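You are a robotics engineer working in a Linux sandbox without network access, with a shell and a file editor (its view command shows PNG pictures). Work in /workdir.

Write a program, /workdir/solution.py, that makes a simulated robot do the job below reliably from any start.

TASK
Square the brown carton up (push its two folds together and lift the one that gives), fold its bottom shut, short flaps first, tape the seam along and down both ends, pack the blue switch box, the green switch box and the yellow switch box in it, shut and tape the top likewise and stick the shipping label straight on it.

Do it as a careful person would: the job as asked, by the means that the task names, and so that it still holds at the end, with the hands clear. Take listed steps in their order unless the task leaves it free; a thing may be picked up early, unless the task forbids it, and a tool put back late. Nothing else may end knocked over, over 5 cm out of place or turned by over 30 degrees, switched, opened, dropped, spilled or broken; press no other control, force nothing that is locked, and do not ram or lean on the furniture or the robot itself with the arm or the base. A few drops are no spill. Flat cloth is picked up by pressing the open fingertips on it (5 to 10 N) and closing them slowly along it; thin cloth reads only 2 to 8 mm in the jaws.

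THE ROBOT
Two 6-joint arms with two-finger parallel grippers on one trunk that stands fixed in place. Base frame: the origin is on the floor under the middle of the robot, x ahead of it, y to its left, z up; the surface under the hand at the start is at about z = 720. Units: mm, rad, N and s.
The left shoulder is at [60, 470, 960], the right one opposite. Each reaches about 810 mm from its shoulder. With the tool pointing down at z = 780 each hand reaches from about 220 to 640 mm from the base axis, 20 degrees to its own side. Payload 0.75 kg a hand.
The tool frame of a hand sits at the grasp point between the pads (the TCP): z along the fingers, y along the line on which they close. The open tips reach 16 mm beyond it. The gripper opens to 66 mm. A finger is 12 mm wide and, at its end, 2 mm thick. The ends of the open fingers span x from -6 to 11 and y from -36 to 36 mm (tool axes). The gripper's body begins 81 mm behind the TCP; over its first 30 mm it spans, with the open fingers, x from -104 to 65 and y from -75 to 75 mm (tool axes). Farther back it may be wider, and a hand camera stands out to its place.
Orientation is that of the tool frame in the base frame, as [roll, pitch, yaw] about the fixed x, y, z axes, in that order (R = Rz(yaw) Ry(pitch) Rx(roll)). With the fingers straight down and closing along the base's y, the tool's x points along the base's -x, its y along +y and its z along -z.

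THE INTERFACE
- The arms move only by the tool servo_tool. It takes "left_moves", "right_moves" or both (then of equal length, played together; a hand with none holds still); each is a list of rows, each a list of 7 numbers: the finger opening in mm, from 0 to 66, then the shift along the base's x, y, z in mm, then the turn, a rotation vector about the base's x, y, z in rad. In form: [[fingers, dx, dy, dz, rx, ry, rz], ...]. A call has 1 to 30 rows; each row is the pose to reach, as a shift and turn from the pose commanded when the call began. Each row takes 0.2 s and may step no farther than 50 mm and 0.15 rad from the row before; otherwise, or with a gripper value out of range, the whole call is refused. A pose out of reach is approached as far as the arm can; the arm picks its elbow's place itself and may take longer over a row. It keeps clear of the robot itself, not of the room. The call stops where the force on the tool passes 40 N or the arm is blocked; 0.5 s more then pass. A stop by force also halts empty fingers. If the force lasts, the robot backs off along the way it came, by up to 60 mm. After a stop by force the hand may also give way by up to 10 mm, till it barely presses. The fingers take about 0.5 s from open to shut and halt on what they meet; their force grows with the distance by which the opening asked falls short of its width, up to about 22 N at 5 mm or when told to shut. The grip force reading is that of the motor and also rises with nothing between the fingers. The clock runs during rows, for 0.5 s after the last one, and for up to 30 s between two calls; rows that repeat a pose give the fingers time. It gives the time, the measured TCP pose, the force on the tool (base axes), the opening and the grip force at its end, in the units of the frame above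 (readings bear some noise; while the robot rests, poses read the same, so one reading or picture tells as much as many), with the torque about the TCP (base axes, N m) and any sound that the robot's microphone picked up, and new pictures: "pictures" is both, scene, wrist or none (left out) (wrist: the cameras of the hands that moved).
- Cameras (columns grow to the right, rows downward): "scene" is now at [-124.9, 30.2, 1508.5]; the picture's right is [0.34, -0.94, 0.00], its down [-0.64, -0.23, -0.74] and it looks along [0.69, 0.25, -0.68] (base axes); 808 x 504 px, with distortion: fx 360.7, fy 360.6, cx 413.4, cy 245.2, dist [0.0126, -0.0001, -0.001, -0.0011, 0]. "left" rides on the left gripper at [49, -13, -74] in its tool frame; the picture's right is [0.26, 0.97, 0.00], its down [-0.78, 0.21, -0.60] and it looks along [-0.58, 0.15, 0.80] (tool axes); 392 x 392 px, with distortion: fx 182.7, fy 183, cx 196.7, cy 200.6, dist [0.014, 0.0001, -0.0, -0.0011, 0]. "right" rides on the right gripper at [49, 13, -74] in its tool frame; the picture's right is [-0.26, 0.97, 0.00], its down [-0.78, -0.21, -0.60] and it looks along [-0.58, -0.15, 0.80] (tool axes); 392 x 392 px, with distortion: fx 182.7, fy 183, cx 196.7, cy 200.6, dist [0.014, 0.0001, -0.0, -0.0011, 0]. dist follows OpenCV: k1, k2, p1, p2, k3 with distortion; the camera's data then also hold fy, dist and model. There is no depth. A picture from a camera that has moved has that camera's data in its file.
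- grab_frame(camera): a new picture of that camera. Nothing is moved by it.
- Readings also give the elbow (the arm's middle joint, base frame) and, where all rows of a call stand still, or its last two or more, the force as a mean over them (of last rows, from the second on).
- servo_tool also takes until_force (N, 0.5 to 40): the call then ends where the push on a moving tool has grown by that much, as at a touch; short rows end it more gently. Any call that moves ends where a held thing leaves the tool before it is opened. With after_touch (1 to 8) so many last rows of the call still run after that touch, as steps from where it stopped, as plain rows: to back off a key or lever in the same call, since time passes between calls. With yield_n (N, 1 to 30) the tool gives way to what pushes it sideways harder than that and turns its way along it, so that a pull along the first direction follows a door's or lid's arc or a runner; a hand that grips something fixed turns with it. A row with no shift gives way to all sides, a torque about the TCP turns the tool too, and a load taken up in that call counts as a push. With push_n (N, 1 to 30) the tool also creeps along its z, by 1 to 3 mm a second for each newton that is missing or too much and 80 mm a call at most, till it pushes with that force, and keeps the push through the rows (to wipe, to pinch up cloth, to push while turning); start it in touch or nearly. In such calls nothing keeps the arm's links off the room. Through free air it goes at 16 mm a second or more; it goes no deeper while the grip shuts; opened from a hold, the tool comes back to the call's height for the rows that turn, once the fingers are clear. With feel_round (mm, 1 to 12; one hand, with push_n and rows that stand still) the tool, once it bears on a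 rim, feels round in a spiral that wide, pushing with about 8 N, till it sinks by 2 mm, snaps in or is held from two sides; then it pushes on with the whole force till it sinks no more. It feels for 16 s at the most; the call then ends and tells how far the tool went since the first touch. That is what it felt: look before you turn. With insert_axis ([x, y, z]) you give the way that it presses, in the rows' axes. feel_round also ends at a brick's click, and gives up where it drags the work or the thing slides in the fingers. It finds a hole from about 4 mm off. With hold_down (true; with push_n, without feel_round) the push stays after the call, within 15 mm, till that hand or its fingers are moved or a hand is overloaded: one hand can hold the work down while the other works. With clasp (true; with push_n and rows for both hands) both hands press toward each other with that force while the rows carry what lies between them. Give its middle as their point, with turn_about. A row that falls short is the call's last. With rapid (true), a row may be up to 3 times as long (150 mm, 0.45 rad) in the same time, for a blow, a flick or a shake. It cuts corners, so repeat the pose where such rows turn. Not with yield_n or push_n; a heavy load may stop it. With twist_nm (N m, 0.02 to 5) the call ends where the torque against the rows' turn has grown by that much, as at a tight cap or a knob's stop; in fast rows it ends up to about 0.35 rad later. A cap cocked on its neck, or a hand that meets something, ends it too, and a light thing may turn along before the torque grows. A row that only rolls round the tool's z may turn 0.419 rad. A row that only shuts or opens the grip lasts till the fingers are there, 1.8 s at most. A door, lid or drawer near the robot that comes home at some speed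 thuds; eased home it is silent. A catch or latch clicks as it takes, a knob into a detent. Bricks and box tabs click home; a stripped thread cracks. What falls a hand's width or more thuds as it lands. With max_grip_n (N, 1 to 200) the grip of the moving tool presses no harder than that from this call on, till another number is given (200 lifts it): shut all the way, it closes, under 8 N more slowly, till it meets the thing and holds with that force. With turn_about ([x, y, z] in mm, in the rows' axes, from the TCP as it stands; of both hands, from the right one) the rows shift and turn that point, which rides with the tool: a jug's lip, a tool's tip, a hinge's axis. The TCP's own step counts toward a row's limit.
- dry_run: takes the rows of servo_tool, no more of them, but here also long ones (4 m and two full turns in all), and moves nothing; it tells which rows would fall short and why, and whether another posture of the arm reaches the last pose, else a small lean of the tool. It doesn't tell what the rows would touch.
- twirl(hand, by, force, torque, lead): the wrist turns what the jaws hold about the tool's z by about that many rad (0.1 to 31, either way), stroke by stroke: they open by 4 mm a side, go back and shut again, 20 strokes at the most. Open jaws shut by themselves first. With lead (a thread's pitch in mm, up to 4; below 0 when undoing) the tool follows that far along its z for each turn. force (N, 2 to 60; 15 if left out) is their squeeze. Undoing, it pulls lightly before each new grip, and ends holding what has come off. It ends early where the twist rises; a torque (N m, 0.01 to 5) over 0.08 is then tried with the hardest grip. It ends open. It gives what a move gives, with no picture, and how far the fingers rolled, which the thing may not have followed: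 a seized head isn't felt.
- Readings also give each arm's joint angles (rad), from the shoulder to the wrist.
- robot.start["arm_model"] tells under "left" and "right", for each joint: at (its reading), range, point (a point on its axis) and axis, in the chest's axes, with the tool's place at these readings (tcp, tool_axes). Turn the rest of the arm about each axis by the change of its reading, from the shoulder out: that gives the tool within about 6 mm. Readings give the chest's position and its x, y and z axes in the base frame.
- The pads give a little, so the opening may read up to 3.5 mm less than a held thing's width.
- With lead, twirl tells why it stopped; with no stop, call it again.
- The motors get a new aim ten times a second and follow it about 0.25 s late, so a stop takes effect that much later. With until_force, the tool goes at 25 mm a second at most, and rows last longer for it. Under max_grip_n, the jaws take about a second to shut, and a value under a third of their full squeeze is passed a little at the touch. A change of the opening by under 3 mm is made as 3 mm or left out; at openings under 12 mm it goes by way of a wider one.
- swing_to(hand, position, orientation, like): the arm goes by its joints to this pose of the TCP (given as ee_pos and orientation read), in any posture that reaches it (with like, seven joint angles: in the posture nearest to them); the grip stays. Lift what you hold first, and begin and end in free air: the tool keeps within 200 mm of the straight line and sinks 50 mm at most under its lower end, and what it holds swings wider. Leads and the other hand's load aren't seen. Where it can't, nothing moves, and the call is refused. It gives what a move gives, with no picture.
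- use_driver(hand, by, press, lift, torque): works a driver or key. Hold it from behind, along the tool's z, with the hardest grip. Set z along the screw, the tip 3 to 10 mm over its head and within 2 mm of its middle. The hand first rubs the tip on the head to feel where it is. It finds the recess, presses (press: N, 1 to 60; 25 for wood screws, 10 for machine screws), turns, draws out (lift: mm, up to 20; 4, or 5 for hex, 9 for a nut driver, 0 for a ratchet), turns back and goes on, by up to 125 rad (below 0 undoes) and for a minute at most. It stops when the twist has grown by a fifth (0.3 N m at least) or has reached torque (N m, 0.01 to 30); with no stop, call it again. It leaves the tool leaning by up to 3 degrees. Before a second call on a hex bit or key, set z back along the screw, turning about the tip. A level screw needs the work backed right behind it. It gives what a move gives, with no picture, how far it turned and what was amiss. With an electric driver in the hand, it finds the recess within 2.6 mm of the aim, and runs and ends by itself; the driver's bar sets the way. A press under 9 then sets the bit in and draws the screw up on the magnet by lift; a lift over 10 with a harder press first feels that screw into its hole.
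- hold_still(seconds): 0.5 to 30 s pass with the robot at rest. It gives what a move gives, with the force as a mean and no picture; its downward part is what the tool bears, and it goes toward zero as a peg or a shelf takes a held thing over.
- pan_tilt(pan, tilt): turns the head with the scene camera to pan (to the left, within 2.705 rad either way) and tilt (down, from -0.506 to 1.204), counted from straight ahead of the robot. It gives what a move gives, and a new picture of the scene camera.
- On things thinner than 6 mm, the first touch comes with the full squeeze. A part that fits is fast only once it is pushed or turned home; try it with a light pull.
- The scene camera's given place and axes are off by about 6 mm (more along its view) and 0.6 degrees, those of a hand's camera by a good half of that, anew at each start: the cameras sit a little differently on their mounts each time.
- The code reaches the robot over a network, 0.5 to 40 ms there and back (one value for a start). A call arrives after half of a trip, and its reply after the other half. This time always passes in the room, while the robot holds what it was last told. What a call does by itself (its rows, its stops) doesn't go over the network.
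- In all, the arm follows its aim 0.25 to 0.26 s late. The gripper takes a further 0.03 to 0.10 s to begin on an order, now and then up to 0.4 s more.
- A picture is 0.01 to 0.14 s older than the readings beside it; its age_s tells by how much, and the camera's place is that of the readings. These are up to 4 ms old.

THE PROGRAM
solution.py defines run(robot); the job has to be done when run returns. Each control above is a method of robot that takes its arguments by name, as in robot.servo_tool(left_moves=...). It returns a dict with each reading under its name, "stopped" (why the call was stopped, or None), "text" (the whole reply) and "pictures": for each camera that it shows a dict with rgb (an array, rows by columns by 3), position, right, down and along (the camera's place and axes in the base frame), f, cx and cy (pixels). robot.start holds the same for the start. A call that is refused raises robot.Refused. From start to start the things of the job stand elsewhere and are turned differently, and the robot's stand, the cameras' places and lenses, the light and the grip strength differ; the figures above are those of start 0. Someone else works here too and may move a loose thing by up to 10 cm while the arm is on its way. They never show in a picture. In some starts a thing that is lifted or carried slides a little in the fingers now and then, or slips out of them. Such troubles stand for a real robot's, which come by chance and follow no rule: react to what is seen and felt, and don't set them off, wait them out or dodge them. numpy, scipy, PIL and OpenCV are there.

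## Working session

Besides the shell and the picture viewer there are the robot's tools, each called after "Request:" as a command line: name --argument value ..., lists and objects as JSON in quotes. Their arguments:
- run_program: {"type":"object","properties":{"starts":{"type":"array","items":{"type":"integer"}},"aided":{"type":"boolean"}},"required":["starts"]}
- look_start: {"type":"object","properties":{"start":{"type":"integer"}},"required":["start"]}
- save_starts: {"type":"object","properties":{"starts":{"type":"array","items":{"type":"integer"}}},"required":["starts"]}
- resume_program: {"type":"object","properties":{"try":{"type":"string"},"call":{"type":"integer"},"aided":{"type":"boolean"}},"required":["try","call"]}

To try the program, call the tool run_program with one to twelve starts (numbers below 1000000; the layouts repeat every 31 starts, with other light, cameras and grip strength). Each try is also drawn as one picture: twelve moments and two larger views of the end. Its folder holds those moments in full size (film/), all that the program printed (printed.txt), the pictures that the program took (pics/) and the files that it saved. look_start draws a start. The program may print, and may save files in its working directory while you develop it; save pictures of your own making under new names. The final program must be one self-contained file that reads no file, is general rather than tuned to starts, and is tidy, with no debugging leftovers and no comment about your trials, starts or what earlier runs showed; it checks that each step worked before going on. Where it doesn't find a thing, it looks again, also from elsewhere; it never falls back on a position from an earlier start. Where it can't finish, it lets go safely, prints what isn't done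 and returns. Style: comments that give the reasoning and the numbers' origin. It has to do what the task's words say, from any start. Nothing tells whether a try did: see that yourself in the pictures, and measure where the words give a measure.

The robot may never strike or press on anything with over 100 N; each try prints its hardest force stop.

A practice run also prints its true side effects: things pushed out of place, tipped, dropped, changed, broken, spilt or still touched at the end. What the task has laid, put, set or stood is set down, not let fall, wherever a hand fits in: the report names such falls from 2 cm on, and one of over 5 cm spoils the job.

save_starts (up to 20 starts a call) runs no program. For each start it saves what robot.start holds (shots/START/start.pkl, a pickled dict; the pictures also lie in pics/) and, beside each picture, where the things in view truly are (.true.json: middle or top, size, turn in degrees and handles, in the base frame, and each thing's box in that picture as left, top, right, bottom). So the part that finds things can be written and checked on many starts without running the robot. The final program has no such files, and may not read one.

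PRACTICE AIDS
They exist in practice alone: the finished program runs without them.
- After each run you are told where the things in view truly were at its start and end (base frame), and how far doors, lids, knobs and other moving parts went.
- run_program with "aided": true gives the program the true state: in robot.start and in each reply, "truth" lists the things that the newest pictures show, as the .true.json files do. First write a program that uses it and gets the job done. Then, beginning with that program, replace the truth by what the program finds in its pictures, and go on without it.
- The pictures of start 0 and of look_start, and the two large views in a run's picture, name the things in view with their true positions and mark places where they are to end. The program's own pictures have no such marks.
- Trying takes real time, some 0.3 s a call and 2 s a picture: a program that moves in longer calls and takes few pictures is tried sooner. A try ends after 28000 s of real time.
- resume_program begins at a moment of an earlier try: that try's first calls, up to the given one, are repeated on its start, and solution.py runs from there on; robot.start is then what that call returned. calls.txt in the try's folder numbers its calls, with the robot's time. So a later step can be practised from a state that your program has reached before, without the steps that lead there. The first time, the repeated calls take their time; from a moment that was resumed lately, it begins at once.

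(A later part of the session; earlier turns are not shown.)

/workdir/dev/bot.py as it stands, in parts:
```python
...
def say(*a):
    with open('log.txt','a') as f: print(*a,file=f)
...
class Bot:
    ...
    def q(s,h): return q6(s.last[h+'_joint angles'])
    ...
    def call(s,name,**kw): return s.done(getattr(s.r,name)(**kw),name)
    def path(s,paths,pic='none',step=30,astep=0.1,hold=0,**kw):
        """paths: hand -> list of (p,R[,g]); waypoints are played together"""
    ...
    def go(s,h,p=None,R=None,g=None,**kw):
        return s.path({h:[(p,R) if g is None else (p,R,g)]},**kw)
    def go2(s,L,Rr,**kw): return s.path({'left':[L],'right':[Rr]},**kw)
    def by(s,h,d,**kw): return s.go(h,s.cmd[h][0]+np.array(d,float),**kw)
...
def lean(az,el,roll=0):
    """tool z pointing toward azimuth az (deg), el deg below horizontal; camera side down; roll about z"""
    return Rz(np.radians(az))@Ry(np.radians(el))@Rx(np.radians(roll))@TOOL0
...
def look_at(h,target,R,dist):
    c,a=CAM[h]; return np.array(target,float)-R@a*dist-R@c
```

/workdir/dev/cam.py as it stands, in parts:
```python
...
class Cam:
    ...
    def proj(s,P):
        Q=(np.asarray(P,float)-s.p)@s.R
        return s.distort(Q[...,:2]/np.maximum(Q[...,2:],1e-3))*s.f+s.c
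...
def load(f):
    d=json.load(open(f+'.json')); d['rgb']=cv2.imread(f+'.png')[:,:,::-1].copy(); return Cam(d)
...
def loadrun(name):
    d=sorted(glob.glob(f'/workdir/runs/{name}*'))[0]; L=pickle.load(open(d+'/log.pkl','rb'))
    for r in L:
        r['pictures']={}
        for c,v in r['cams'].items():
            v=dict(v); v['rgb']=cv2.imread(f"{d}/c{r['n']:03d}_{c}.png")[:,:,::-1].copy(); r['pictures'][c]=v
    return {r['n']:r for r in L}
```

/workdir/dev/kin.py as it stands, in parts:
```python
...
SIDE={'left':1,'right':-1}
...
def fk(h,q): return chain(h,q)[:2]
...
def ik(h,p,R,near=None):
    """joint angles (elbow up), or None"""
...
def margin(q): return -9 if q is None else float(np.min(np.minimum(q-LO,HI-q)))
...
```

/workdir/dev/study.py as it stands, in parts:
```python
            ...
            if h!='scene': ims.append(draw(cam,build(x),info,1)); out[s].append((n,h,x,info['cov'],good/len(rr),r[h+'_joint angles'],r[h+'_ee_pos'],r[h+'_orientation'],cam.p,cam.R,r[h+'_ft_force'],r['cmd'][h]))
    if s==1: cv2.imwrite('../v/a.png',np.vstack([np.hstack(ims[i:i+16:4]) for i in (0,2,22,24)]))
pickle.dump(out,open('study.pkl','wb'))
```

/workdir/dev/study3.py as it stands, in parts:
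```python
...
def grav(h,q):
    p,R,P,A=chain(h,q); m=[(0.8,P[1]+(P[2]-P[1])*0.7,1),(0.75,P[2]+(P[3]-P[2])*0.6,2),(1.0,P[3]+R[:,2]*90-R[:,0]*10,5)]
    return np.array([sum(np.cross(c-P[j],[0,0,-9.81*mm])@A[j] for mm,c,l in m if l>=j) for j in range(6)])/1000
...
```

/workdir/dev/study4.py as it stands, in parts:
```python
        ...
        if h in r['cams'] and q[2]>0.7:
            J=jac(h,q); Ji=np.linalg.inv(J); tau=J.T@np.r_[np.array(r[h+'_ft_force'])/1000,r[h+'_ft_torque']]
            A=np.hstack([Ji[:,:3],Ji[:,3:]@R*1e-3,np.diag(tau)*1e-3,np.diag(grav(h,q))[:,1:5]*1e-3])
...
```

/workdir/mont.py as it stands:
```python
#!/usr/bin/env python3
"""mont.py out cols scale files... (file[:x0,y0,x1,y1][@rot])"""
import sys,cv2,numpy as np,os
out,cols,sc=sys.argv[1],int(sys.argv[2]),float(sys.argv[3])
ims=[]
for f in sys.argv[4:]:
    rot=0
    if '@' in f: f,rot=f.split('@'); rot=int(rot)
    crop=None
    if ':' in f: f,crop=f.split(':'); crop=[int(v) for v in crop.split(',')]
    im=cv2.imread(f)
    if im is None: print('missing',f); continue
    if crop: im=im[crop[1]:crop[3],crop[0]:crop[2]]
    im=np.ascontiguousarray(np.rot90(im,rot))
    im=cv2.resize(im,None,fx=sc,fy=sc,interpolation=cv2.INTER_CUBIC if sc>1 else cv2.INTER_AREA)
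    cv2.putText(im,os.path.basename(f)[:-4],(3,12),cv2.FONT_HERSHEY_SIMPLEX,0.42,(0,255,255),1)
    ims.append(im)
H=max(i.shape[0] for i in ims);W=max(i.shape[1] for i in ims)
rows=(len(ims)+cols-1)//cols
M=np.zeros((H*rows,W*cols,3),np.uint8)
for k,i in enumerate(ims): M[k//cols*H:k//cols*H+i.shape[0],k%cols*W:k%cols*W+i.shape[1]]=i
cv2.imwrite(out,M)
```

```bash
cat > /workdir/solution.py <<'E'
import sys; sys.path.insert(0,'/workdir/dev')
from bot import *
def run(robot):
    b=Bot(robot); h='right'
    b.go('left',[300,400,1050],lean(0,90))
    R=lean(0,90); p=np.array([620,-330,850.]) 
    p=np.array([580,-330,850.])
    b.go(h,p,R,g=0)
    r=b.call('swing_to',hand=h,position=list(map(float,p)),orientation=list(map(float,Rot.from_matrix(R).as_euler('xyz'))))
    say(r['text'])
    def rep(tag):
        qc=ik(h,*b.cmd[h],b.q(h)); say('    ',tag,np.round((b.q(h)-qc)*1000),b.last[h+'_ft_torque'])
    rep('swing')
    for dz in (20,-2,-2,-2,-2,-2,-2,-2,-2,-2,-2,2,2,2,2,2,2,2,2,2,2):
        b.by(h,[0,0,dz],hold=1); rep(dz)
    b.call('hold_still',seconds=5); rep('still')
    b.go(h,[580,-330,755],hold=2)
    for k in range(14): b.by(h,[0,0,-4],hold=2); rep('press')
    for k in range(3): b.by(h,[0,0,8],hold=2); rep('rel')
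    b.go(h,[580,-330,770],hold=2);rep('up')
    r=b.go(h,[580,-330,700],until_force=5,step=10); say(r['text'])
    b.by(h,[0,0,0],hold=2);rep('same')
    b.by(h,[0,0,40],hold=2);rep('up')
    b.by(h,[0,0,-30],hold=2);rep('down')
    r=b.by(h,[0,0,0],hold=15,push_n=5); say(r['text'])
    b.by(h,[0,0,0],hold=2);rep('same')
    b.by(h,[0,0,40],hold=2);rep('up')
    b.by(h,[0,0,-10],hold=2,pic='both');rep('down')
E
```

```text
(no output)
```

Request:
run_program --starts '[15]'

```text
start 15: the program ran to its end; ended at 67 s after 52 calls; force stops 1, the hardest at 40 N; side effects: none; picture: runs/007_start15/film.png
truly, at the start (base frame, mm): blue switch box middle [373.0, 65.0, 743.0], turned 2.0 degrees; brown carton inside top [333.0, -100.0, 803.0], turned -90.0 degrees; green switch box middle [379.0, 151.0, 743.0], turned -1.0 degrees; yellow switch box middle [373.0, 237.0, 743.0], turned 1.0 degrees; shipping label middle [533.0, 150.0, 795.0], turned -90.0 degrees; brown carton left wall middle [378.0, -70.0, 728.0], turned to 2.0 degrees (shut 90.0, open 0.0); brown carton back wall middle [378.0, -260.0, 731.0], turned to 178.0 degrees (shut 90.0, open 0.0); brown carton front top flap middle [469.0, -100.0, 722.0], turned to 0.0 degrees (shut 90.0, open 0.0); brown carton left top flap middle [465.0, -70.0, 728.0], turned to 0.0 degrees (shut 90.0, open 0.0); brown carton left bottom flap middle [291.0, -70.0, 728.0], turned to 0.0 degrees (shut 90.0, open 0.0); brown carton front bottom flap middle [287.0, -100.0, 722.0], turned to 0.0 degrees (shut 90.0, open 0.0); brown carton back top flap middle [469.0, -260.0, 731.0], turned to 0.0 degrees (shut 90.0, open 0.0); brown carton back bottom flap middle [287.0, -260.0, 731.0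], turned to 0.0 degrees (shut 90.0, open 0.0); label feeder middle [559.0, 150.0, 757.0], turned -90.0 degrees; red tape gun middle [412.0, -488.0, 749.0], turned 6.0 degrees; leaflet middle [817.0, -180.0, 853.0], turned -90.0 degrees
truly, at the end (base frame, mm): blue switch box middle [373.0, 65.0, 743.0], turned 2.0 degrees; brown carton inside top [333.0, -100.0, 803.0], turned -90.0 degrees; green switch box middle [379.0, 151.0, 743.0], turned -1.0 degrees; yellow switch box middle [373.0, 237.0, 743.0], turned 1.0 degrees; shipping label middle [533.0, 150.0, 795.0], turned -90.0 degrees; brown carton back top flap middle [469.0, -260.0, 731.0], turned to 0.0 degrees (shut 90.0, open 0.0); red tape gun middle [412.0, -488.0, 749.0], turned 6.0 degrees; brown carton back wall middle [378.0, -260.0, 731.0], turned to 178.0 degrees (shut 90.0, open 0.0); brown carton front top flap middle [469.0, -100.0, 722.0], turned to 0.0 degrees (shut 90.0, open 0.0); leaflet middle [817.0, -180.0, 853.0], turned -90.0 degrees; brown carton left top flap middle [465.0, -70.0, 728.0], turned to 0.0 degrees (shut 90.0, open 0.0); brown carton back bottom flap middle [287.0, -260.0, 731.0], turned to 0.0 degrees (shut 90.0, open 0.0); brown carton left wall middle [378.0, -70.0, 728.0], turned to 2.0 degrees (shut 90.0, open 0.0); brown carton front bottom flap middle [287.0, -100.0, 722.0], turned to 0.0 degrees (shut 90.0, open 0.0); brown carton left bottom flap middle [291.0, -70.0, 728.0], turned to 0.0 degrees (shut 90.0, open 0.0)
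truly, parts that move: brown carton left wall turns from 90 (shut) to 0 (open) degrees: 2 at the start, 2 to 2 on the way, 2 at the end; brown carton back wall turns from 90 (shut) to 0 (open) degrees: 178 at the start, 178 to 178 on the way, 178 at the end; brown carton front top flap turns from 90 (shut) to 0 (open) degrees: 0 at the start, 0 to 0 on the way, 0 at the end; brown carton left top flap turns from 90 (shut) to 0 (open) degrees: 0 at the start, 0 to 0 on the way, 0 at the end; brown carton left bottom flap turns from 90 (shut) to 0 (open) degrees: 0 at the start, 0 to 0 on the way, 0 at the end; brown carton front bottom flap turns from 90 (shut) to 0 (open) degrees: 0 at the start, 0 to 0 on the way, 0 at the end; brown carton back top flap turns from 90 (shut) to 0 (open) degrees: 0 at the start, 0 to 0 on the way, 0 at the end; brown carton back bottom flap turns from 90 (shut) to 0 (open) degrees: 0 at the start, 0 to 0 on the way, 0 at the end
```

```bash
cd /workdir; d=$(ls -d runs/* | tail -1); grep -v '^left\|^chest\|^head\|elbow' $d/log.txt | sed 's/ q\[.*\] / /; s/ w[0-9.]*//' | paste -sd' ' | sed 's/#/\n#/g' | sed 's/  */ /g' | cut -c1-420
```

```text
#1 t1.8 l p[ 302.7 398.7 1052.4] e[ 2.7 -1.3 2.4] a[-0.3 -0.2 0.1] F[ 2.7 -0.8 1.5] 
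#2 t4.3 r p[ 576.6 -330.8 849.4] e[-3.4 -0.8 -0.6] a[ 0.3 0.3 -0.5] F[-5.5 -1.6 -0.8] time_s: 5.1 right_ee_pos: [575.7, -331.3, 844.1] right_orientation: [3.14, -0.014, 3.138] right_ft_force: [-3.3, -1.3, 1.1] right_ft_torque: [0.02, 0.03, -0.02] right_grip_width: 0.0 right_gripper_force: 20.2 right_joint angles: [0.26, 0.766, 0.0, 1.112, 0.007, 1.278, 0.26] swing [-3. 0. 19. 7. -5. -3.] [0.02, 0.03, -0.02] 
#4 t6.0 r p[ 574.1 -332. 850.6] e[ -5.9 -2. -19.4] a[-0.3 2. -0.1] F[-1.9 -0.8 -0.6] 20 [ -3. 24. 21. 3. -10. -3.] [0.04, -0.13, 0.0] 
#5 t7.0 r p[ 574.2 -332. 850.9] e[ -5.8 -2. -17.1] a[-0.3 1.9 -0.1] F[ 0.1 0.5 -0.5] -2 [-3. 22. 18. 3. -5. -3.] [0.0, 0.07, 0.01] 
#6 t8.0 r p[ 574.6 -331.8 851. ] e[ -5.4 -1.8 -15. ] a[-0.3 1.8 -0.1] F[-1. 0. -0.6] -2 [-3. 20. 15. 3. -2. -1.] [-0.01, 0.05, 0.02] 
#7 t8.9 r p[ 575.2 -331.6 851.1] e[ -4.8 -1.6 -12.9] a[-0.2 1.6 -0.1] F[ 0.7 -0.1 -0.2] -2 [-3. 18. 12. 3. 1. -1.] [-0.01, 0.1, 0.01] 
#8 t9.8 r p[ 576.2 -331.7 851.2] e[ -3.8 -1.7 -10.8] a[-0.2 1.4 -0.1] F[ 2.2 0.6 -0.4] -2 [-3. 16. 9. 3. -0. -1.] [0.01, 0.09, -0.01] 
#9 t10.8 r p[ 577.2 -331.1 851.1] e[-2.8 -1.1 -8.9] a[-0.1 1.1 -0.1] F[2.3 0.6 1.2] -2 [-3. 14. 7. 3. -0. -1.] [-0.03, 0.1, -0.02] 
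#10 t11.8 r p[ 577.6 -331.6 850.5] e[-2.4 -1.6 -7.5] a[-0.2 0.9 -0.1] F[-1.9 -0.4 1. ] -2 [-1. 11. 7. 2. 2. -3.] [0.06, -0.06, -0.02] 
#11 t12.7 r p[ 577.5 -331.6 850.4] e[-2.5 -1.6 -5.6] a[-0.2 0.9 -0.1] F[-1.4 -0.8 1. ] -2 [-1. 9. 4. 2. 7. -1.] [-0.01, 0.07, 0.02] 
#12 t13.7 r p[ 577.8 -331.3 849.4] e[-2.2 -1.3 -4.6] a[-0.2 0.9 -0.1] F[-1.6 -0.1 1.3] -2 [-1. 9. 1. 2. 8. -1.] [0.0, 0.15, -0.01] 
#13 t14.6 r p[ 577.8 -331. 848.2] e[-2.2 -1. -3.8] a[-0.1 0.7 -0.1] F[0.7 1.4 1.2] -2 [-1. 6. 4. 2. 5. -1.] [0.01, 0.11, 0.01] 
#14 t15.6 r p[ 578. -330.9 846.6] e[-2. -0.9 -3.4] a[-0.1 0.7 -0.1] F[1.6 0.7 0.6] -2 [-1. 5. 3. 2. 5. -1.] [0.02, 0.14, 0.01] 
#15 t16.5 r p[ 577.9 -331. 846.2] e[-2.1 -1. -5.8] a[-0.1 0.7 -0.1] F[-1.1 -1.1 0.4] 2 [-1. 7. 6. 2. 0. -1.] [0.01, -0.1, -0.01] 
#16 t17.4 r p[ 577.5 -331.1 846.1] e[-2.5 -1.1 -7.9] a[-0.2 0.8 -0.1] F[-0.9 0. 0.3] 2 [-1. 10. 8. 2. -2. -1.] [0.06, -0.12, 0.0] 
#17 t18.4 r p[ 576.2 -331.5 845.8] e[ -3.8 -1.5 -10.2] a[-0.3 1.2 -0.1] F[-3.4 -1.3 -0.7] 2 [-1. 14. 9. 2. -0. -1.] [0.06, -0.09, 0.03] 
#18 t19.4 r p[ 575.5 -331.8 846.1] e[ -4.5 -1.8 -11.9] a[-0.3 1.5 -0.1] F[-4.4 -1.1 0.2] 2 [-1. 16. 12. 2. -0. -1.] [0.04, -0.1, -0.01] 
#19 t20.3 r p[ 574.6 -331.9 846.5] e[ -5.4 -1.9 -13.5] a[-0.4 1.7 -0.1] F[-4.1 -0.7 -1.2] 2 [-1. 19. 13. 2. -0. -1.] [0.07, -0.12, 0.0] 
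#20 t21.3 r p[ 574.9 -331.9 848. ] e[ -5.1 -1.9 -14. ] a[-0.4 1.8 -0.1] F[-2.8 -0.5 -0.4] 2 [-1. 21. 10. 2. 2. -1.] [0.05, -0.09, -0.04] 
#21 t22.2 r p[ 574.9 -331.9 848.2] e[ -5.1 -1.9 -15.8] a[-0.4 1.8 -0.1] F[ 0.1 0. -0.8] 2 [-1. 23. 13. 2. -3. -1.] [0.09, -0.09, -0.01] 
#22 t23.2 r p[ 575. -331.8 849.5] e[ -5. -1.8 -16.5] a[-0.5 1.9 -0.1] F[-2. -0.9 -1.6] 2 [-1. 25. 11. 0. -2. -1.] [0.05, -0.1, 0.03] 
#23 t24.1 r p[ 574.6 -331.9 850.2] e[ -5.4 -1.9 -17.8] a[-0.5 2. -0.1] F[-2.9 -1.3 -1.1] 2 [-1. 27. 11. 0. -2. -1.] [0.07, -0.11, 0.02] 
#24 t25.1 r p[ 574.4 -331.9 850.7] e[ -5.6 -1.9 -19.3] a[-0.5 2.1 -0.1] F[-0.4 -0.7 -1.7] 2 [-1. 29. 14. 0. -3. -1.] [0.05, -0.09, -0.03] still [-1. 27. 10. 0. -1. -1.] [0.04, -0.09, 0.02] 
#26 t32.4 r p[ 577.9 -330.2 751.5] e[-2.1 -0.2 -3.5] a[-0.2 0.7 0. ] F[0.8 0.5 1.4] 
#27 t33.5 r p[ 577.7 -330.5 747.7] e[-2.3 -0.5 -3.3] a[-0.1 0.6 0. ] F[0.9 0.5 1.7] press [ 1. 6. 1. 2. 6. -1.] [-0.02, 0.11, 0.0] 
#28 t34.7 r p[ 576.6 -330.5 741.9] e[-3.4 -0.5 -5.1] a[-0.2 0.9 -0. ] F[-0.3 -0.1 1.4] press [ 1. 8. 1. 0. 7. -1.] [-0.01, 0.13, 0.01] 
#29 t35.8 r p[ 575.9 -330.8 737.9] e[-4.1 -0.8 -5.1] a[-0.2 0.9 -0. ] F[-1.1 -1.3 1.6] press [ 1. 9. 2. 0. 7. -1.] [0.0, 0.12, 0.02] 
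#30 t37.0 r p[ 576.4 -330.8 737.1] e[-3.6 -0.8 -1.9] a[-0.2 0.9 -0. ] F[-3.4 -2.1 8.2] press [ 1. 3. 3. 0. 11. -1.] [0.03, 0.16, 0.0] 
#31 t38.1 r p[ 576.5 -330.8 737. ] e[-3.5 -0.8 2. ] a[-0.2 0.8 -0. ] F[-9.3 -2.3 13.7] press [ 1. -5. 4. 0. 18. -1.] [-0.09, 0.23, 0.02] 
#32 t39.3 r p[ 576.6 -330.8 736.8] e[-3.4 -0.8 5.8] a[-0.2 0.8 -0. ] F[-14.4 -3.4 21.1] press [ 1. -13. 5. 0. 23. -1.] [-0.05, 0.32, -0.03] 
#33 t40.5 r p[ 576.7 -330.8 736.8] e[-3.3 -0.8 9.8] a[-0.2 0.8 -0. ] F[-15. -3.9 24.7] press [ 1. -21. 7. 0. 29. -1.] [-0.05, 0.56, 0.01] 
#34 t41.6 r p[ 576.8 -330.8 736.7] e[-3.2 -0.8 13.7] a[-0.2 0.8 -0. ] F[-18.8 -6. 30.4] press [ 1. -30. 8. 0. 36. -1.] [-0.09, 0.62, 0.02] 
#35 t42.6 r p[ 577.5 -331.6 737.2] e[0. 0. 0.] a[0. 0. 0.] F[ 2.5 0.6 -0.2] stopped in row 3 (right hand): the force on the tool passed its limit at 40 N (the readings are from after the stop); the commanded pose is now the measured one press [ 0. -1. -0. 1. 1. -0.] [-0.02, 0.11, 0.07] 
#36 t43.8 r p[ 577.9 -330.8 737. ] e[0.4 0.8 3.8] a[ 0.1 -0.2 -0. ] F[0.1 0.3 3.3] press [ 0. -9. 1. 1. 2. -0.] [-0.05, 0.16, 0.03] 
#37 t44.9 r p[ 578.1 -330.7 737. ] e[0.6 0.9 7.8] a[ 0.1 -0.3 -0. ] F[-3.9 -1.2 8.1] press [ 0. -15. 3. 1. 7. -0.] [-0.01, 0.24, 0.01] 
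#38 t46.1 r p[ 578.3 -330.6 736.8] e[ 0.8 1. 11.6] a[ 0.1 -0.3 -0. ] F[-10.1 -2.4 13.9] press [ 0. -23. 5. 1. 14. -0.] [-0.04, 0.29, 0.03] 
#39 t47.2 r p[ 578.4 -330.6 736.7] e[ 0.9 1. 15.5] a[ 0.2 -0.3 -0. ] F[-14.9 -3.6 21. ] press [ 0. -32. 7. 1. 20. -0.] [-0.08, 0.39, 0.04] 
#40 t48.4 r p[ 578.7 -330.7 736.6] e[ 1.2 0.9 19.4] a[ 0.2 -0.5 -0. ] F[-16.6 -4.1 26.8] press [ 0. -40. 9. 1. 25. -1.] [-0.09, 0.56, 0.04] 
#41 t49.5 r p[ 578.5 -330.7 736.7] e[ 1. 0.9 11.5] a[ 0.2 -0.3 -0. ] F[-9.7 -2. 18.6] rel [ 0. -23. 5. 1. 13. -1.] [-0.01, 0.34, 0.05] 
#42 t50.7 r p[ 578.3 -330.8 736.8] e[0.8 0.8 3.6] a[ 0.1 -0.3 -0. ] F[-0.6 -0.7 8.4] rel [ 0. -9. 3. 1. 0. -1.] [-0.01, 0.12, 0.02] 
#43 t51.8 r p[ 577.8 -330.9 737. ] e[ 0.3 0.7 -4.2] a[ 0.1 -0.2 -0. ] F[ 5.3 1.7 -0.8] rel [ 0. 7. 1. 1. -13. -1.] [0.04, -0.09, 0.01] 
#44 t53.0 r p[ 574.6 -331.9 756.5] e[ -5.4 -1.9 -13.5] a[-0.3 1.3 -0.1] F[-0.1 0.3 -2.5] up [-1. 21. 7. 1. -6. -2.] [0.01, -0.11, -0.02] 
#45 t55.5 r p[ 579.2 -330.3 736.9] e[0. 0. 0.] a[0. 0. 0.] F[-2.1 -0.6 2.8] stopped in row 5 (right hand): the force on the tool changed by as much as was asked; the commanded pose now lies on the row's line, as far along as the tool got time_s: 55.5 right_ee_pos: [579.2, -330.3, 736.9] right_orientation: [-3.14, -0.009, -3.14] right_ft_force: [-2.1, -0.6, 2.8] right_ft_torque: [0.03, -0.06, -0.01] right_grip_width: 
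#46 t56.6 r p[ 579.1 -330.3 737. ] e[-0.1 0. 0.1] a[0. 0. 0.] F[-1.1 0.3 0.4] same [-1. 1. 1. 1. 0. -1.] [0.02, -0.09, 0.02] 
#47 t58.0 r p[ 574.7 -331.7 763.3] e[ -4.5 -1.4 -13.6] a[-0.5 1.7 0. ] F[ 1.5 0.7 -2.3] up [ -1. 31. -10. -1. 11. -1.] [0.01, -0.1, 0.01] 
#48 t59.1 r p[ 580.5 -329.9 752.7] e[1.3 0.4 5.8] a[-0. 0.1 0. ] F[-2.7 -0.7 1. ] down [ -1. -6. -11. -1. 18. -1.] [-0.07, 0.12, -0.01] 
#49 t62.9 r p[ 579.8 -330.1 736.9] e[ 0.6 0.2 -10. ] a[-0. 0.2 0. ] F[-5.9 -0.9 5.6] time_s: 62.9 right_ee_pos: [579.8, -330.1, 736.9] right_orientation: [-3.14, -0.012, -3.14] right_ft_force: [-5.9, -0.9, 5.6] right_mean force: [-5.61, -1.62, 5.59] right_ft_torque: [0.01, -0.01, 0.01] right_grip_width: 0.0 right_gripper_force: 0.1 right_joint angles: [0.264, 0.956, 0.0, 1.127, 0.0, 1.07, 0.26] right joints allow a t
#50 t64.0 r p[ 579.9 -330.1 737. ] e[ 0.7 0.2 -9.9] a[-0. 0.2 0. ] F[-5.4 -1.3 4.6] same [ 1. 23. -13. -1. -8. -1.] [0.0, -0.01, 0.02] 
#51 t65.4 r p[ 576.4 -331.3 760.5] e[ -2.8 -1. -26.4] a[-0.4 1.3 0. ] F[ 1. 1.2 -1.7] up [ -1. 55. -10. -1. -18. -1.] [0.06, -0.08, 0.0] 
#52 t66.5 r p[ 578.7 -330.6 761. ] e[ -0.5 -0.3 -15.9] a[-0.2 0.7 0. ] F[ 0.8 -0.3 0.2] down [ -1. 36. -13. -1. -10. -1.] [0.0, 0.04, 0.01]
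```

```bash
cat > /workdir/solution.py <<'E'
import sys; sys.path.insert(0,'/workdir/dev')
from bot import *
def run(robot):
    b=Bot(robot); rng=np.random.default_rng(3)
    b.call('pan_tilt',pan=0,tilt=0.75)
    for h in SIDE:
        p=np.array([330,330.*SIDE[h],1030]); R=lean(0,90); b.go(h,p,R)
        b.call('swing_to',hand=h,position=list(map(float,p)),orientation=list(map(float,Rot.from_matrix(R).as_euler('xyz'))),like=b.last[h+'_joint angles'])
    qs={h:ik(h,*b.cmd[h]) for h in SIDE}
    for k in range(30):
        P={}
        for h in SIDE:
            while 1:
                q=qs[h]+rng.choice([-1,1],6)*rng.uniform(0.06,0.35,6); p,R=fk(h,q)
                if margin(q)>0.08 and q[2]>0.4 and q[4]>0.3 and abs(q[3])<1.2 and 900<p[2]<1150 and 260<p[0]<600 and 130<p[1]*SIDE[h]<520 and R[2,2]<-0.1: break
            P[h]=[fk(h,qs[h]+(q-qs[h])*i/6) for i in range(1,7)]; qs[h]=q
        b.path(P,step=49,astep=0.145,hold=1)
    # gripper portraits
    b.go2(([380,250,1000],lean(-70,30)),([400,-200,1000],lean(30,90)))
    Rl=lean(-90,36); 
    for az,g in ((0,66),(90,66),(90,0),(0,0)):
        b.go2((look_at('left',[400,-100,1030],Rl,300),Rl),([400,-100,960],lean(az,90),g),pic='both',hold=3)
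E
```

```text
(no output)
```

Request:
run_program --starts '[15,3]' --aided true

```text
start 15: the program ran to its end; ended at 83 s after 40 calls; force stops 0; side effects: none; picture: runs/008_start15/film.png
truly, at the start (base frame, mm): blue switch box middle [373.0, 65.0, 743.0], turned 2.0 degrees; brown carton inside top [333.0, -100.0, 803.0], turned -90.0 degrees; green switch box middle [379.0, 151.0, 743.0], turned -1.0 degrees; yellow switch box middle [373.0, 237.0, 743.0], turned 1.0 degrees; shipping label middle [533.0, 150.0, 795.0], turned -90.0 degrees; brown carton left wall middle [378.0, -70.0, 728.0], turned to 2.0 degrees (shut 90.0, open 0.0); brown carton back wall middle [378.0, -260.0, 731.0], turned to 178.0 degrees (shut 90.0, open 0.0); brown carton front top flap middle [469.0, -100.0, 722.0], turned to 0.0 degrees (shut 90.0, open 0.0); brown carton left top flap middle [465.0, -70.0, 728.0], turned to 0.0 degrees (shut 90.0, open 0.0); brown carton left bottom flap middle [291.0, -70.0, 728.0], turned to 0.0 degrees (shut 90.0, open 0.0); brown carton front bottom flap middle [287.0, -100.0, 722.0], turned to 0.0 degrees (shut 90.0, open 0.0); brown carton back top flap middle [469.0, -260.0, 731.0], turned to 0.0 degrees (shut 90.0, open 0.0); brown carton back bottom flap middle [287.0, -260.0, 731.0], turned to 0.0 degrees (shut 90.0, open 0.0); label feeder middle [559.0, 150.0, 757.0], turned -90.0 degrees; red tape gun middle [412.0, -488.0, 749.0], turned 6.0 degrees; leaflet middle [817.0, -180.0, 853.0], turned -90.0 degrees
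truly, at the end (base frame, mm): blue switch box middle [373.0, 65.0, 743.0], turned 2.0 degrees; brown carton inside top [333.0, -100.0, 803.0], turned -90.0 degrees; green switch box middle [379.0, 151.0, 743.0], turned -1.0 degrees; yellow switch box middle [373.0, 237.0, 743.0], turned 1.0 degrees; shipping label middle [533.0, 150.0, 795.0], turned -90.0 degrees; brown carton left wall middle [378.0, -70.0, 728.0], turned to 2.0 degrees (shut 90.0, open 0.0); brown carton left top flap middle [465.0, -70.0, 728.0], turned to 0.0 degrees (shut 90.0, open 0.0); brown carton front top flap middle [469.0, -100.0, 722.0], turned to 0.0 degrees (shut 90.0, open 0.0); brown carton left bottom flap middle [291.0, -70.0, 728.0], turned to 0.0 degrees (shut 90.0, open 0.0); brown carton front bottom flap middle [287.0, -100.0, 722.0], turned to 0.0 degrees (shut 90.0, open 0.0); brown carton back wall middle [378.0, -260.0, 731.0], turned to 178.0 degrees (shut 90.0, open 0.0); brown carton back top flap middle [469.0, -260.0, 731.0], turned to 0.0 degrees (shut 90.0, open 0.0); brown carton back bottom flap middle [287.0, -260.0, 731.0], turned to 0.0 degrees (shut 90.0, open 0.0); label feeder middle [559.0, 150.0, 757.0], turned -90.0 degrees; red tape gun middle [412.0, -488.0, 749.0], turned 6.0 degrees; leaflet middle [817.0, -180.0, 853.0], turned -90.0 degrees
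truly, parts that move: brown carton left wall turns from 90 (shut) to 0 (open) degrees: 2 at the start, 2 to 2 on the way, 2 at the end; brown carton back wall turns from 90 (shut) to 0 (open) degrees: 178 at the start, 178 to 178 on the way, 178 at the end; brown carton front top flap turns from 90 (shut) to 0 (open) degrees: 0 at the start, 0 to 0 on the way, 0 at the end; brown carton left top flap turns from 90 (shut) to 0 (open) degrees: 0 at the start, 0 to 0 on the way, 0 at the end; brown carton left bottom flap turns from 90 (shut) to 0 (open) degrees: 0 at the start, 0 to 0 on the way, 0 at the end; brown carton front bottom flap turns from 90 (shut) to 0 (open) degrees: 0 at the start, 0 to 0 on the way, 0 at the end; brown carton back top flap turns from 90 (shut) to 0 (open) degrees: 0 at the start, 0 to 0 on the way, 0 at the end; brown carton back bottom flap turns from 90 (shut) to 0 (open) degrees: 0 at the start, 0 to 0 on the way, 0 at the end

start 3: the program ran to its end; ended at 84 s after 40 calls; force stops 0; side effects: none; picture: runs/008_start3/film.png
truly, at the start (base frame, mm): brown carton middle [378.0, -200.0, 722.0], turned -90.0 degrees; blue switch box middle [373.0, -35.0, 743.0], turned 2.0 degrees; brown carton inside top [333.0, -200.0, 803.0], turned -90.0 degrees; green switch box middle [379.0, 51.0, 743.0], turned -1.0 degrees; yellow switch box middle [345.0, 143.0, 743.0], turned 27.0 degrees; shipping label middle [533.0, 50.0, 795.0], turned -90.0 degrees; brown carton left wall middle [378.0, -170.0, 728.0], turned to 2.0 degrees (shut 90.0, open 0.0); brown carton left bottom flap middle [291.0, -170.0, 728.0], turned to 0.0 degrees (shut 90.0, open 0.0); brown carton front bottom flap middle [287.0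, -200.0, 722.0], turned to 0.0 degrees (shut 90.0, open 0.0); brown carton back wall middle [378.0, -360.0, 731.0], turned to 178.0 degrees (shut 90.0, open 0.0); brown carton left top flap middle [466.0, -170.0, 728.0], turned to 0.0 degrees (shut 90.0, open 0.0); brown carton back bottom flap middle [287.0, -360.0, 731.0], turned to 0.0 degrees (shut 90.0, open 0.0); brown carton front top flap middle [469.0, -200.0, 722.0], turned to 0.0 degrees (shut 90.0, open 0.0); brown carton back top flap middle [469.0, -360.0, 731.0], turned to 0.0 degrees (shut 90.0, open 0.0); label feeder middle [559.0, 50.0, 757.0], turned -90.0 degrees
truly, at the end (base frame, mm): brown carton middle [378.0, -200.0, 722.0], turned -90.0 degrees; blue switch box middle [373.0, -35.0, 743.0], turned 2.0 degrees; brown carton inside top [333.0, -200.0, 803.0], turned -90.0 degrees; green switch box middle [379.0, 51.0, 743.0], turned -1.0 degrees; yellow switch box middle [345.0, 143.0, 743.0], turned 27.0 degrees; shipping label middle [533.0, 50.0, 795.0], turned -90.0 degrees; brown carton left wall middle [378.0, -170.0, 728.0], turned to 2.0 degrees (shut 90.0, open 0.0); brown carton left top flap middle [466.0, -170.0, 728.0], turned to 0.0 degrees (shut 90.0, open 0.0); brown carton left bottom flap middle [291.0, -170.0, 728.0], turned to 0.0 degrees (shut 90.0, open 0.0); brown carton front top flap middle [469.0, -200.0, 722.0], turned to 0.0 degrees (shut 90.0, open 0.0); brown carton front bottom flap middle [287.0, -200.0, 722.0], turned to 0.0 degrees (shut 90.0, open 0.0); label feeder middle [559.0, 50.0, 757.0], turned -90.0 degrees; brown carton back wall middle [378.0, -360.0, 731.0], turned to 178.0 degrees (shut 90.0, open 0.0); brown carton back top flap middle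 [469.0, -360.0, 731.0], turned to 0.0 degrees (shut 90.0, open 0.0); brown carton back bottom flap middle [287.0, -360.0, 731.0], turned to 0.0 degrees (shut 90.0, open 0.0)
truly, parts that move: brown carton left wall turns from 90 (shut) to 0 (open) degrees: 2 at the start, 2 to 2 on the way, 2 at the end; brown carton left bottom flap turns from 90 (shut) to 0 (open) degrees: 0 at the start, 0 to 0 on the way, 0 at the end; brown carton front bottom flap turns from 90 (shut) to 0 (open) degrees: 0 at the start, 0 to 0 on the way, 0 at the end; brown carton back wall turns from 90 (shut) to 0 (open) degrees: 178 at the start, 178 to 178 on the way, 178 at the end; brown carton left top flap turns from 90 (shut) to 0 (open) degrees: 0 at the start, 0 to 0 on the way, 0 at the end; brown carton back bottom flap turns from 90 (shut) to 0 (open) degrees: 0 at the start, 0 to 0 on the way, 0 at the end; brown carton front top flap turns from 90 (shut) to 0 (open) degrees: 0 at the start, 0 to 0 on the way, 0 at the end; brown carton back top flap turns from 90 (shut) to 0 (open) degrees: 0 at the start, 0 to 0 on the way, 0 at the end
```

```bash
cd /workdir/dev; cat > study5.py <<'E'
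exec(open('study3.py').read().split('for s in')[0])
for s in (15,3):
  L=pickle.load(open(f'/workdir/runs/008_start{s}/log.pkl','rb'))
  for h in SIDE:
    E=[];S=[];G=[];prev=None
    for r in L[4:35]:
        q=q6(r[h+'_joint angles']); qc=ik(h,*r['cmd'][h],q)
        if prev is not None: E.append(q-qc);S.append(np.sign(qc-prev));G.append(grav(h,q))
        prev=qc
    E,S,G=map(np.array,(E,S,G)); o=[]
    for j in range(6):
        A=np.stack([np.ones(len(E)),G[:,j],S[:,j],S[:,j]*abs(G[:,j])],1); 
        if j in(0,5): A[:,[1,3]]=0
        c=np.linalg.lstsq(A,E[:,j],rcond=1e-4)[0]
        o.append('%5.1f %4.1f %5.1f %4.1f (%.1f)'%(*(c*1000),1000*np.std(E[:,j]-A@c)))
    print(s,h[0],'|'.join(o)); 
print(G.min(0),G.max(0))
E
python3 study5.py; cd ..; ./mont.py v/a.png 4 1 runs/008_start15/c03[7-9]_left.png@2 runs/008_start15/c04?_left.png@2; ls runs/008_start15/*.png
```

```text
15 l  -0.5  0.0  -1.7  0.0 (1.8)|  0.7  2.2  -4.9 -1.2 (1.6)|  0.0  2.0  -7.5 -0.0 (2.8)|  1.9  6.3  -0.4 -8.2 (3.9)| -1.1  3.9  -2.4 -1.2 (2.5)| -2.3  0.0  -2.1  0.0 (4.6)
15 r   0.0  0.0  -1.0  0.0 (3.8)| -0.5  2.2  -3.6 -1.2 (2.2)|  6.0  0.6  -7.7 -0.0 (2.4)|  1.2  5.2  -4.4  3.4 (5.0)| -0.3 10.2  -6.3  8.4 (3.1)| -1.0  0.0  -3.5  0.0 (6.2)
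3 l  -0.8  0.0  -1.1  0.0 (2.3)| -0.1  2.4  -2.2 -1.5 (1.6)| -2.9  2.6  -6.7  0.1 (2.2)|  3.0  2.6   4.5 -16.3 (5.0)|  0.6  2.3  -3.3 -1.3 (2.0)| -3.2  0.0  -2.6  0.0 (6.1)
3 r  -0.5  0.0  -2.6  0.0 (3.2)|  1.1  1.8  -3.4 -1.4 (1.7)| -1.9  2.3  -4.2 -0.7 (2.2)|  0.1  8.3  -4.1  1.3 (3.9)|  0.5  3.5  -3.6 -2.3 (3.3)| -1.4  0.0  -3.1  0.0 (4.8)
[ 0.   -0.2   3.53  0.06 -0.36 -0.09] [0.   6.04 4.96 0.74 0.64 0.03]
missing runs/008_start15/c03[7-9]_left.png
missing runs/008_start15/c04?_left.png
runs/008_start15/c001_scene.png
runs/008_start15/c037_left.png
runs/008_start15/c037_right.png
runs/008_start15/c037_scene.png
runs/008_start15/c038_left.png
runs/008_start15/c038_right.png
runs/008_start15/c038_scene.png
runs/008_start15/c039_left.png
runs/008_start15/c039_right.png
runs/008_start15/c039_scene.png
runs/008_start15/c040_left.png
runs/008_start15/c040_right.png
runs/008_start15/c040_scene.png
runs/008_start15/film.png[ WARN:0@0.016] global loadsave.cpp:275 findDecoder imread_('runs/008_start15/c03[7-9]_left.png'): can't open/read file: check file path/integrity
[ WARN:0@0.016] global loadsave.cpp:275 findDecoder imread_('runs/008_start15/c04?_left.png'): can't open/read file: check file path/integrity
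Traceback (most recent call last):
  File "/workdir/./mont.py", line 18, in <module>
    H=max(i.shape[0] for i in ims);W=max(i.shape[1] for i in ims)
ValueError: max() iterable argument is empty
```

```bash
cd /workdir/dev; python3 - <<'E'
from fit import *
L=loadrun('008_start15'); ims=[]
for n,c in ((37,'left'),(38,'left'),(39,'left'),(40,'left'),(39,'scene'),(40,'scene')):
    r=L[n]; cam=Cam(r['pictures'][c]); p=np.array(r['right_ee_pos']); R=Rof(r['right_orientation'])
    # plane through the tool axis facing the camera best
    v=R.T@(cam.p-p); ax=0 if abs(v[1])>abs(v[0]) else 1
    us=np.arange(-150,150,0.75); ws=np.arange(-260,40,0.75)
    P=p+us[None,:,None]*R[:,ax]+ws[:,None,None]*R[:,2]
    uv=cam.proj(P).astype(np.float32); im=cv2.remap(cam.rgb,uv[...,0],uv[...,1],cv2.INTER_CUBIC)
    im=(255*(im/255.)**0.6).astype(np.uint8); o=im.copy()
    for u in range(-140,150,20): cv2.line(o,(int((u+150)/.75),0),(int((u+150)/.75),400),(0,255,255) if u else (255,0,0),1)
    for w in range(-240,40,20): cv2.line(o,(0,int((w+260)/.75)),(400,int((w+260)/.75)),(0,255,255) if w else (255,0,0),1)
    im=cv2.addWeighted(im,.8,o,.2,0); cv2.putText(im,f'{n} {c} axis {"xy"[ax]}',(3,14),0,.5,(255,0,0)); ims.append(im)
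cv2.imwrite('../v/a.png',np.vstack([np.hstack(ims[:3]),np.hstack(ims[3:])])[:,:,::-1])
E
```

```text
(no output)
```

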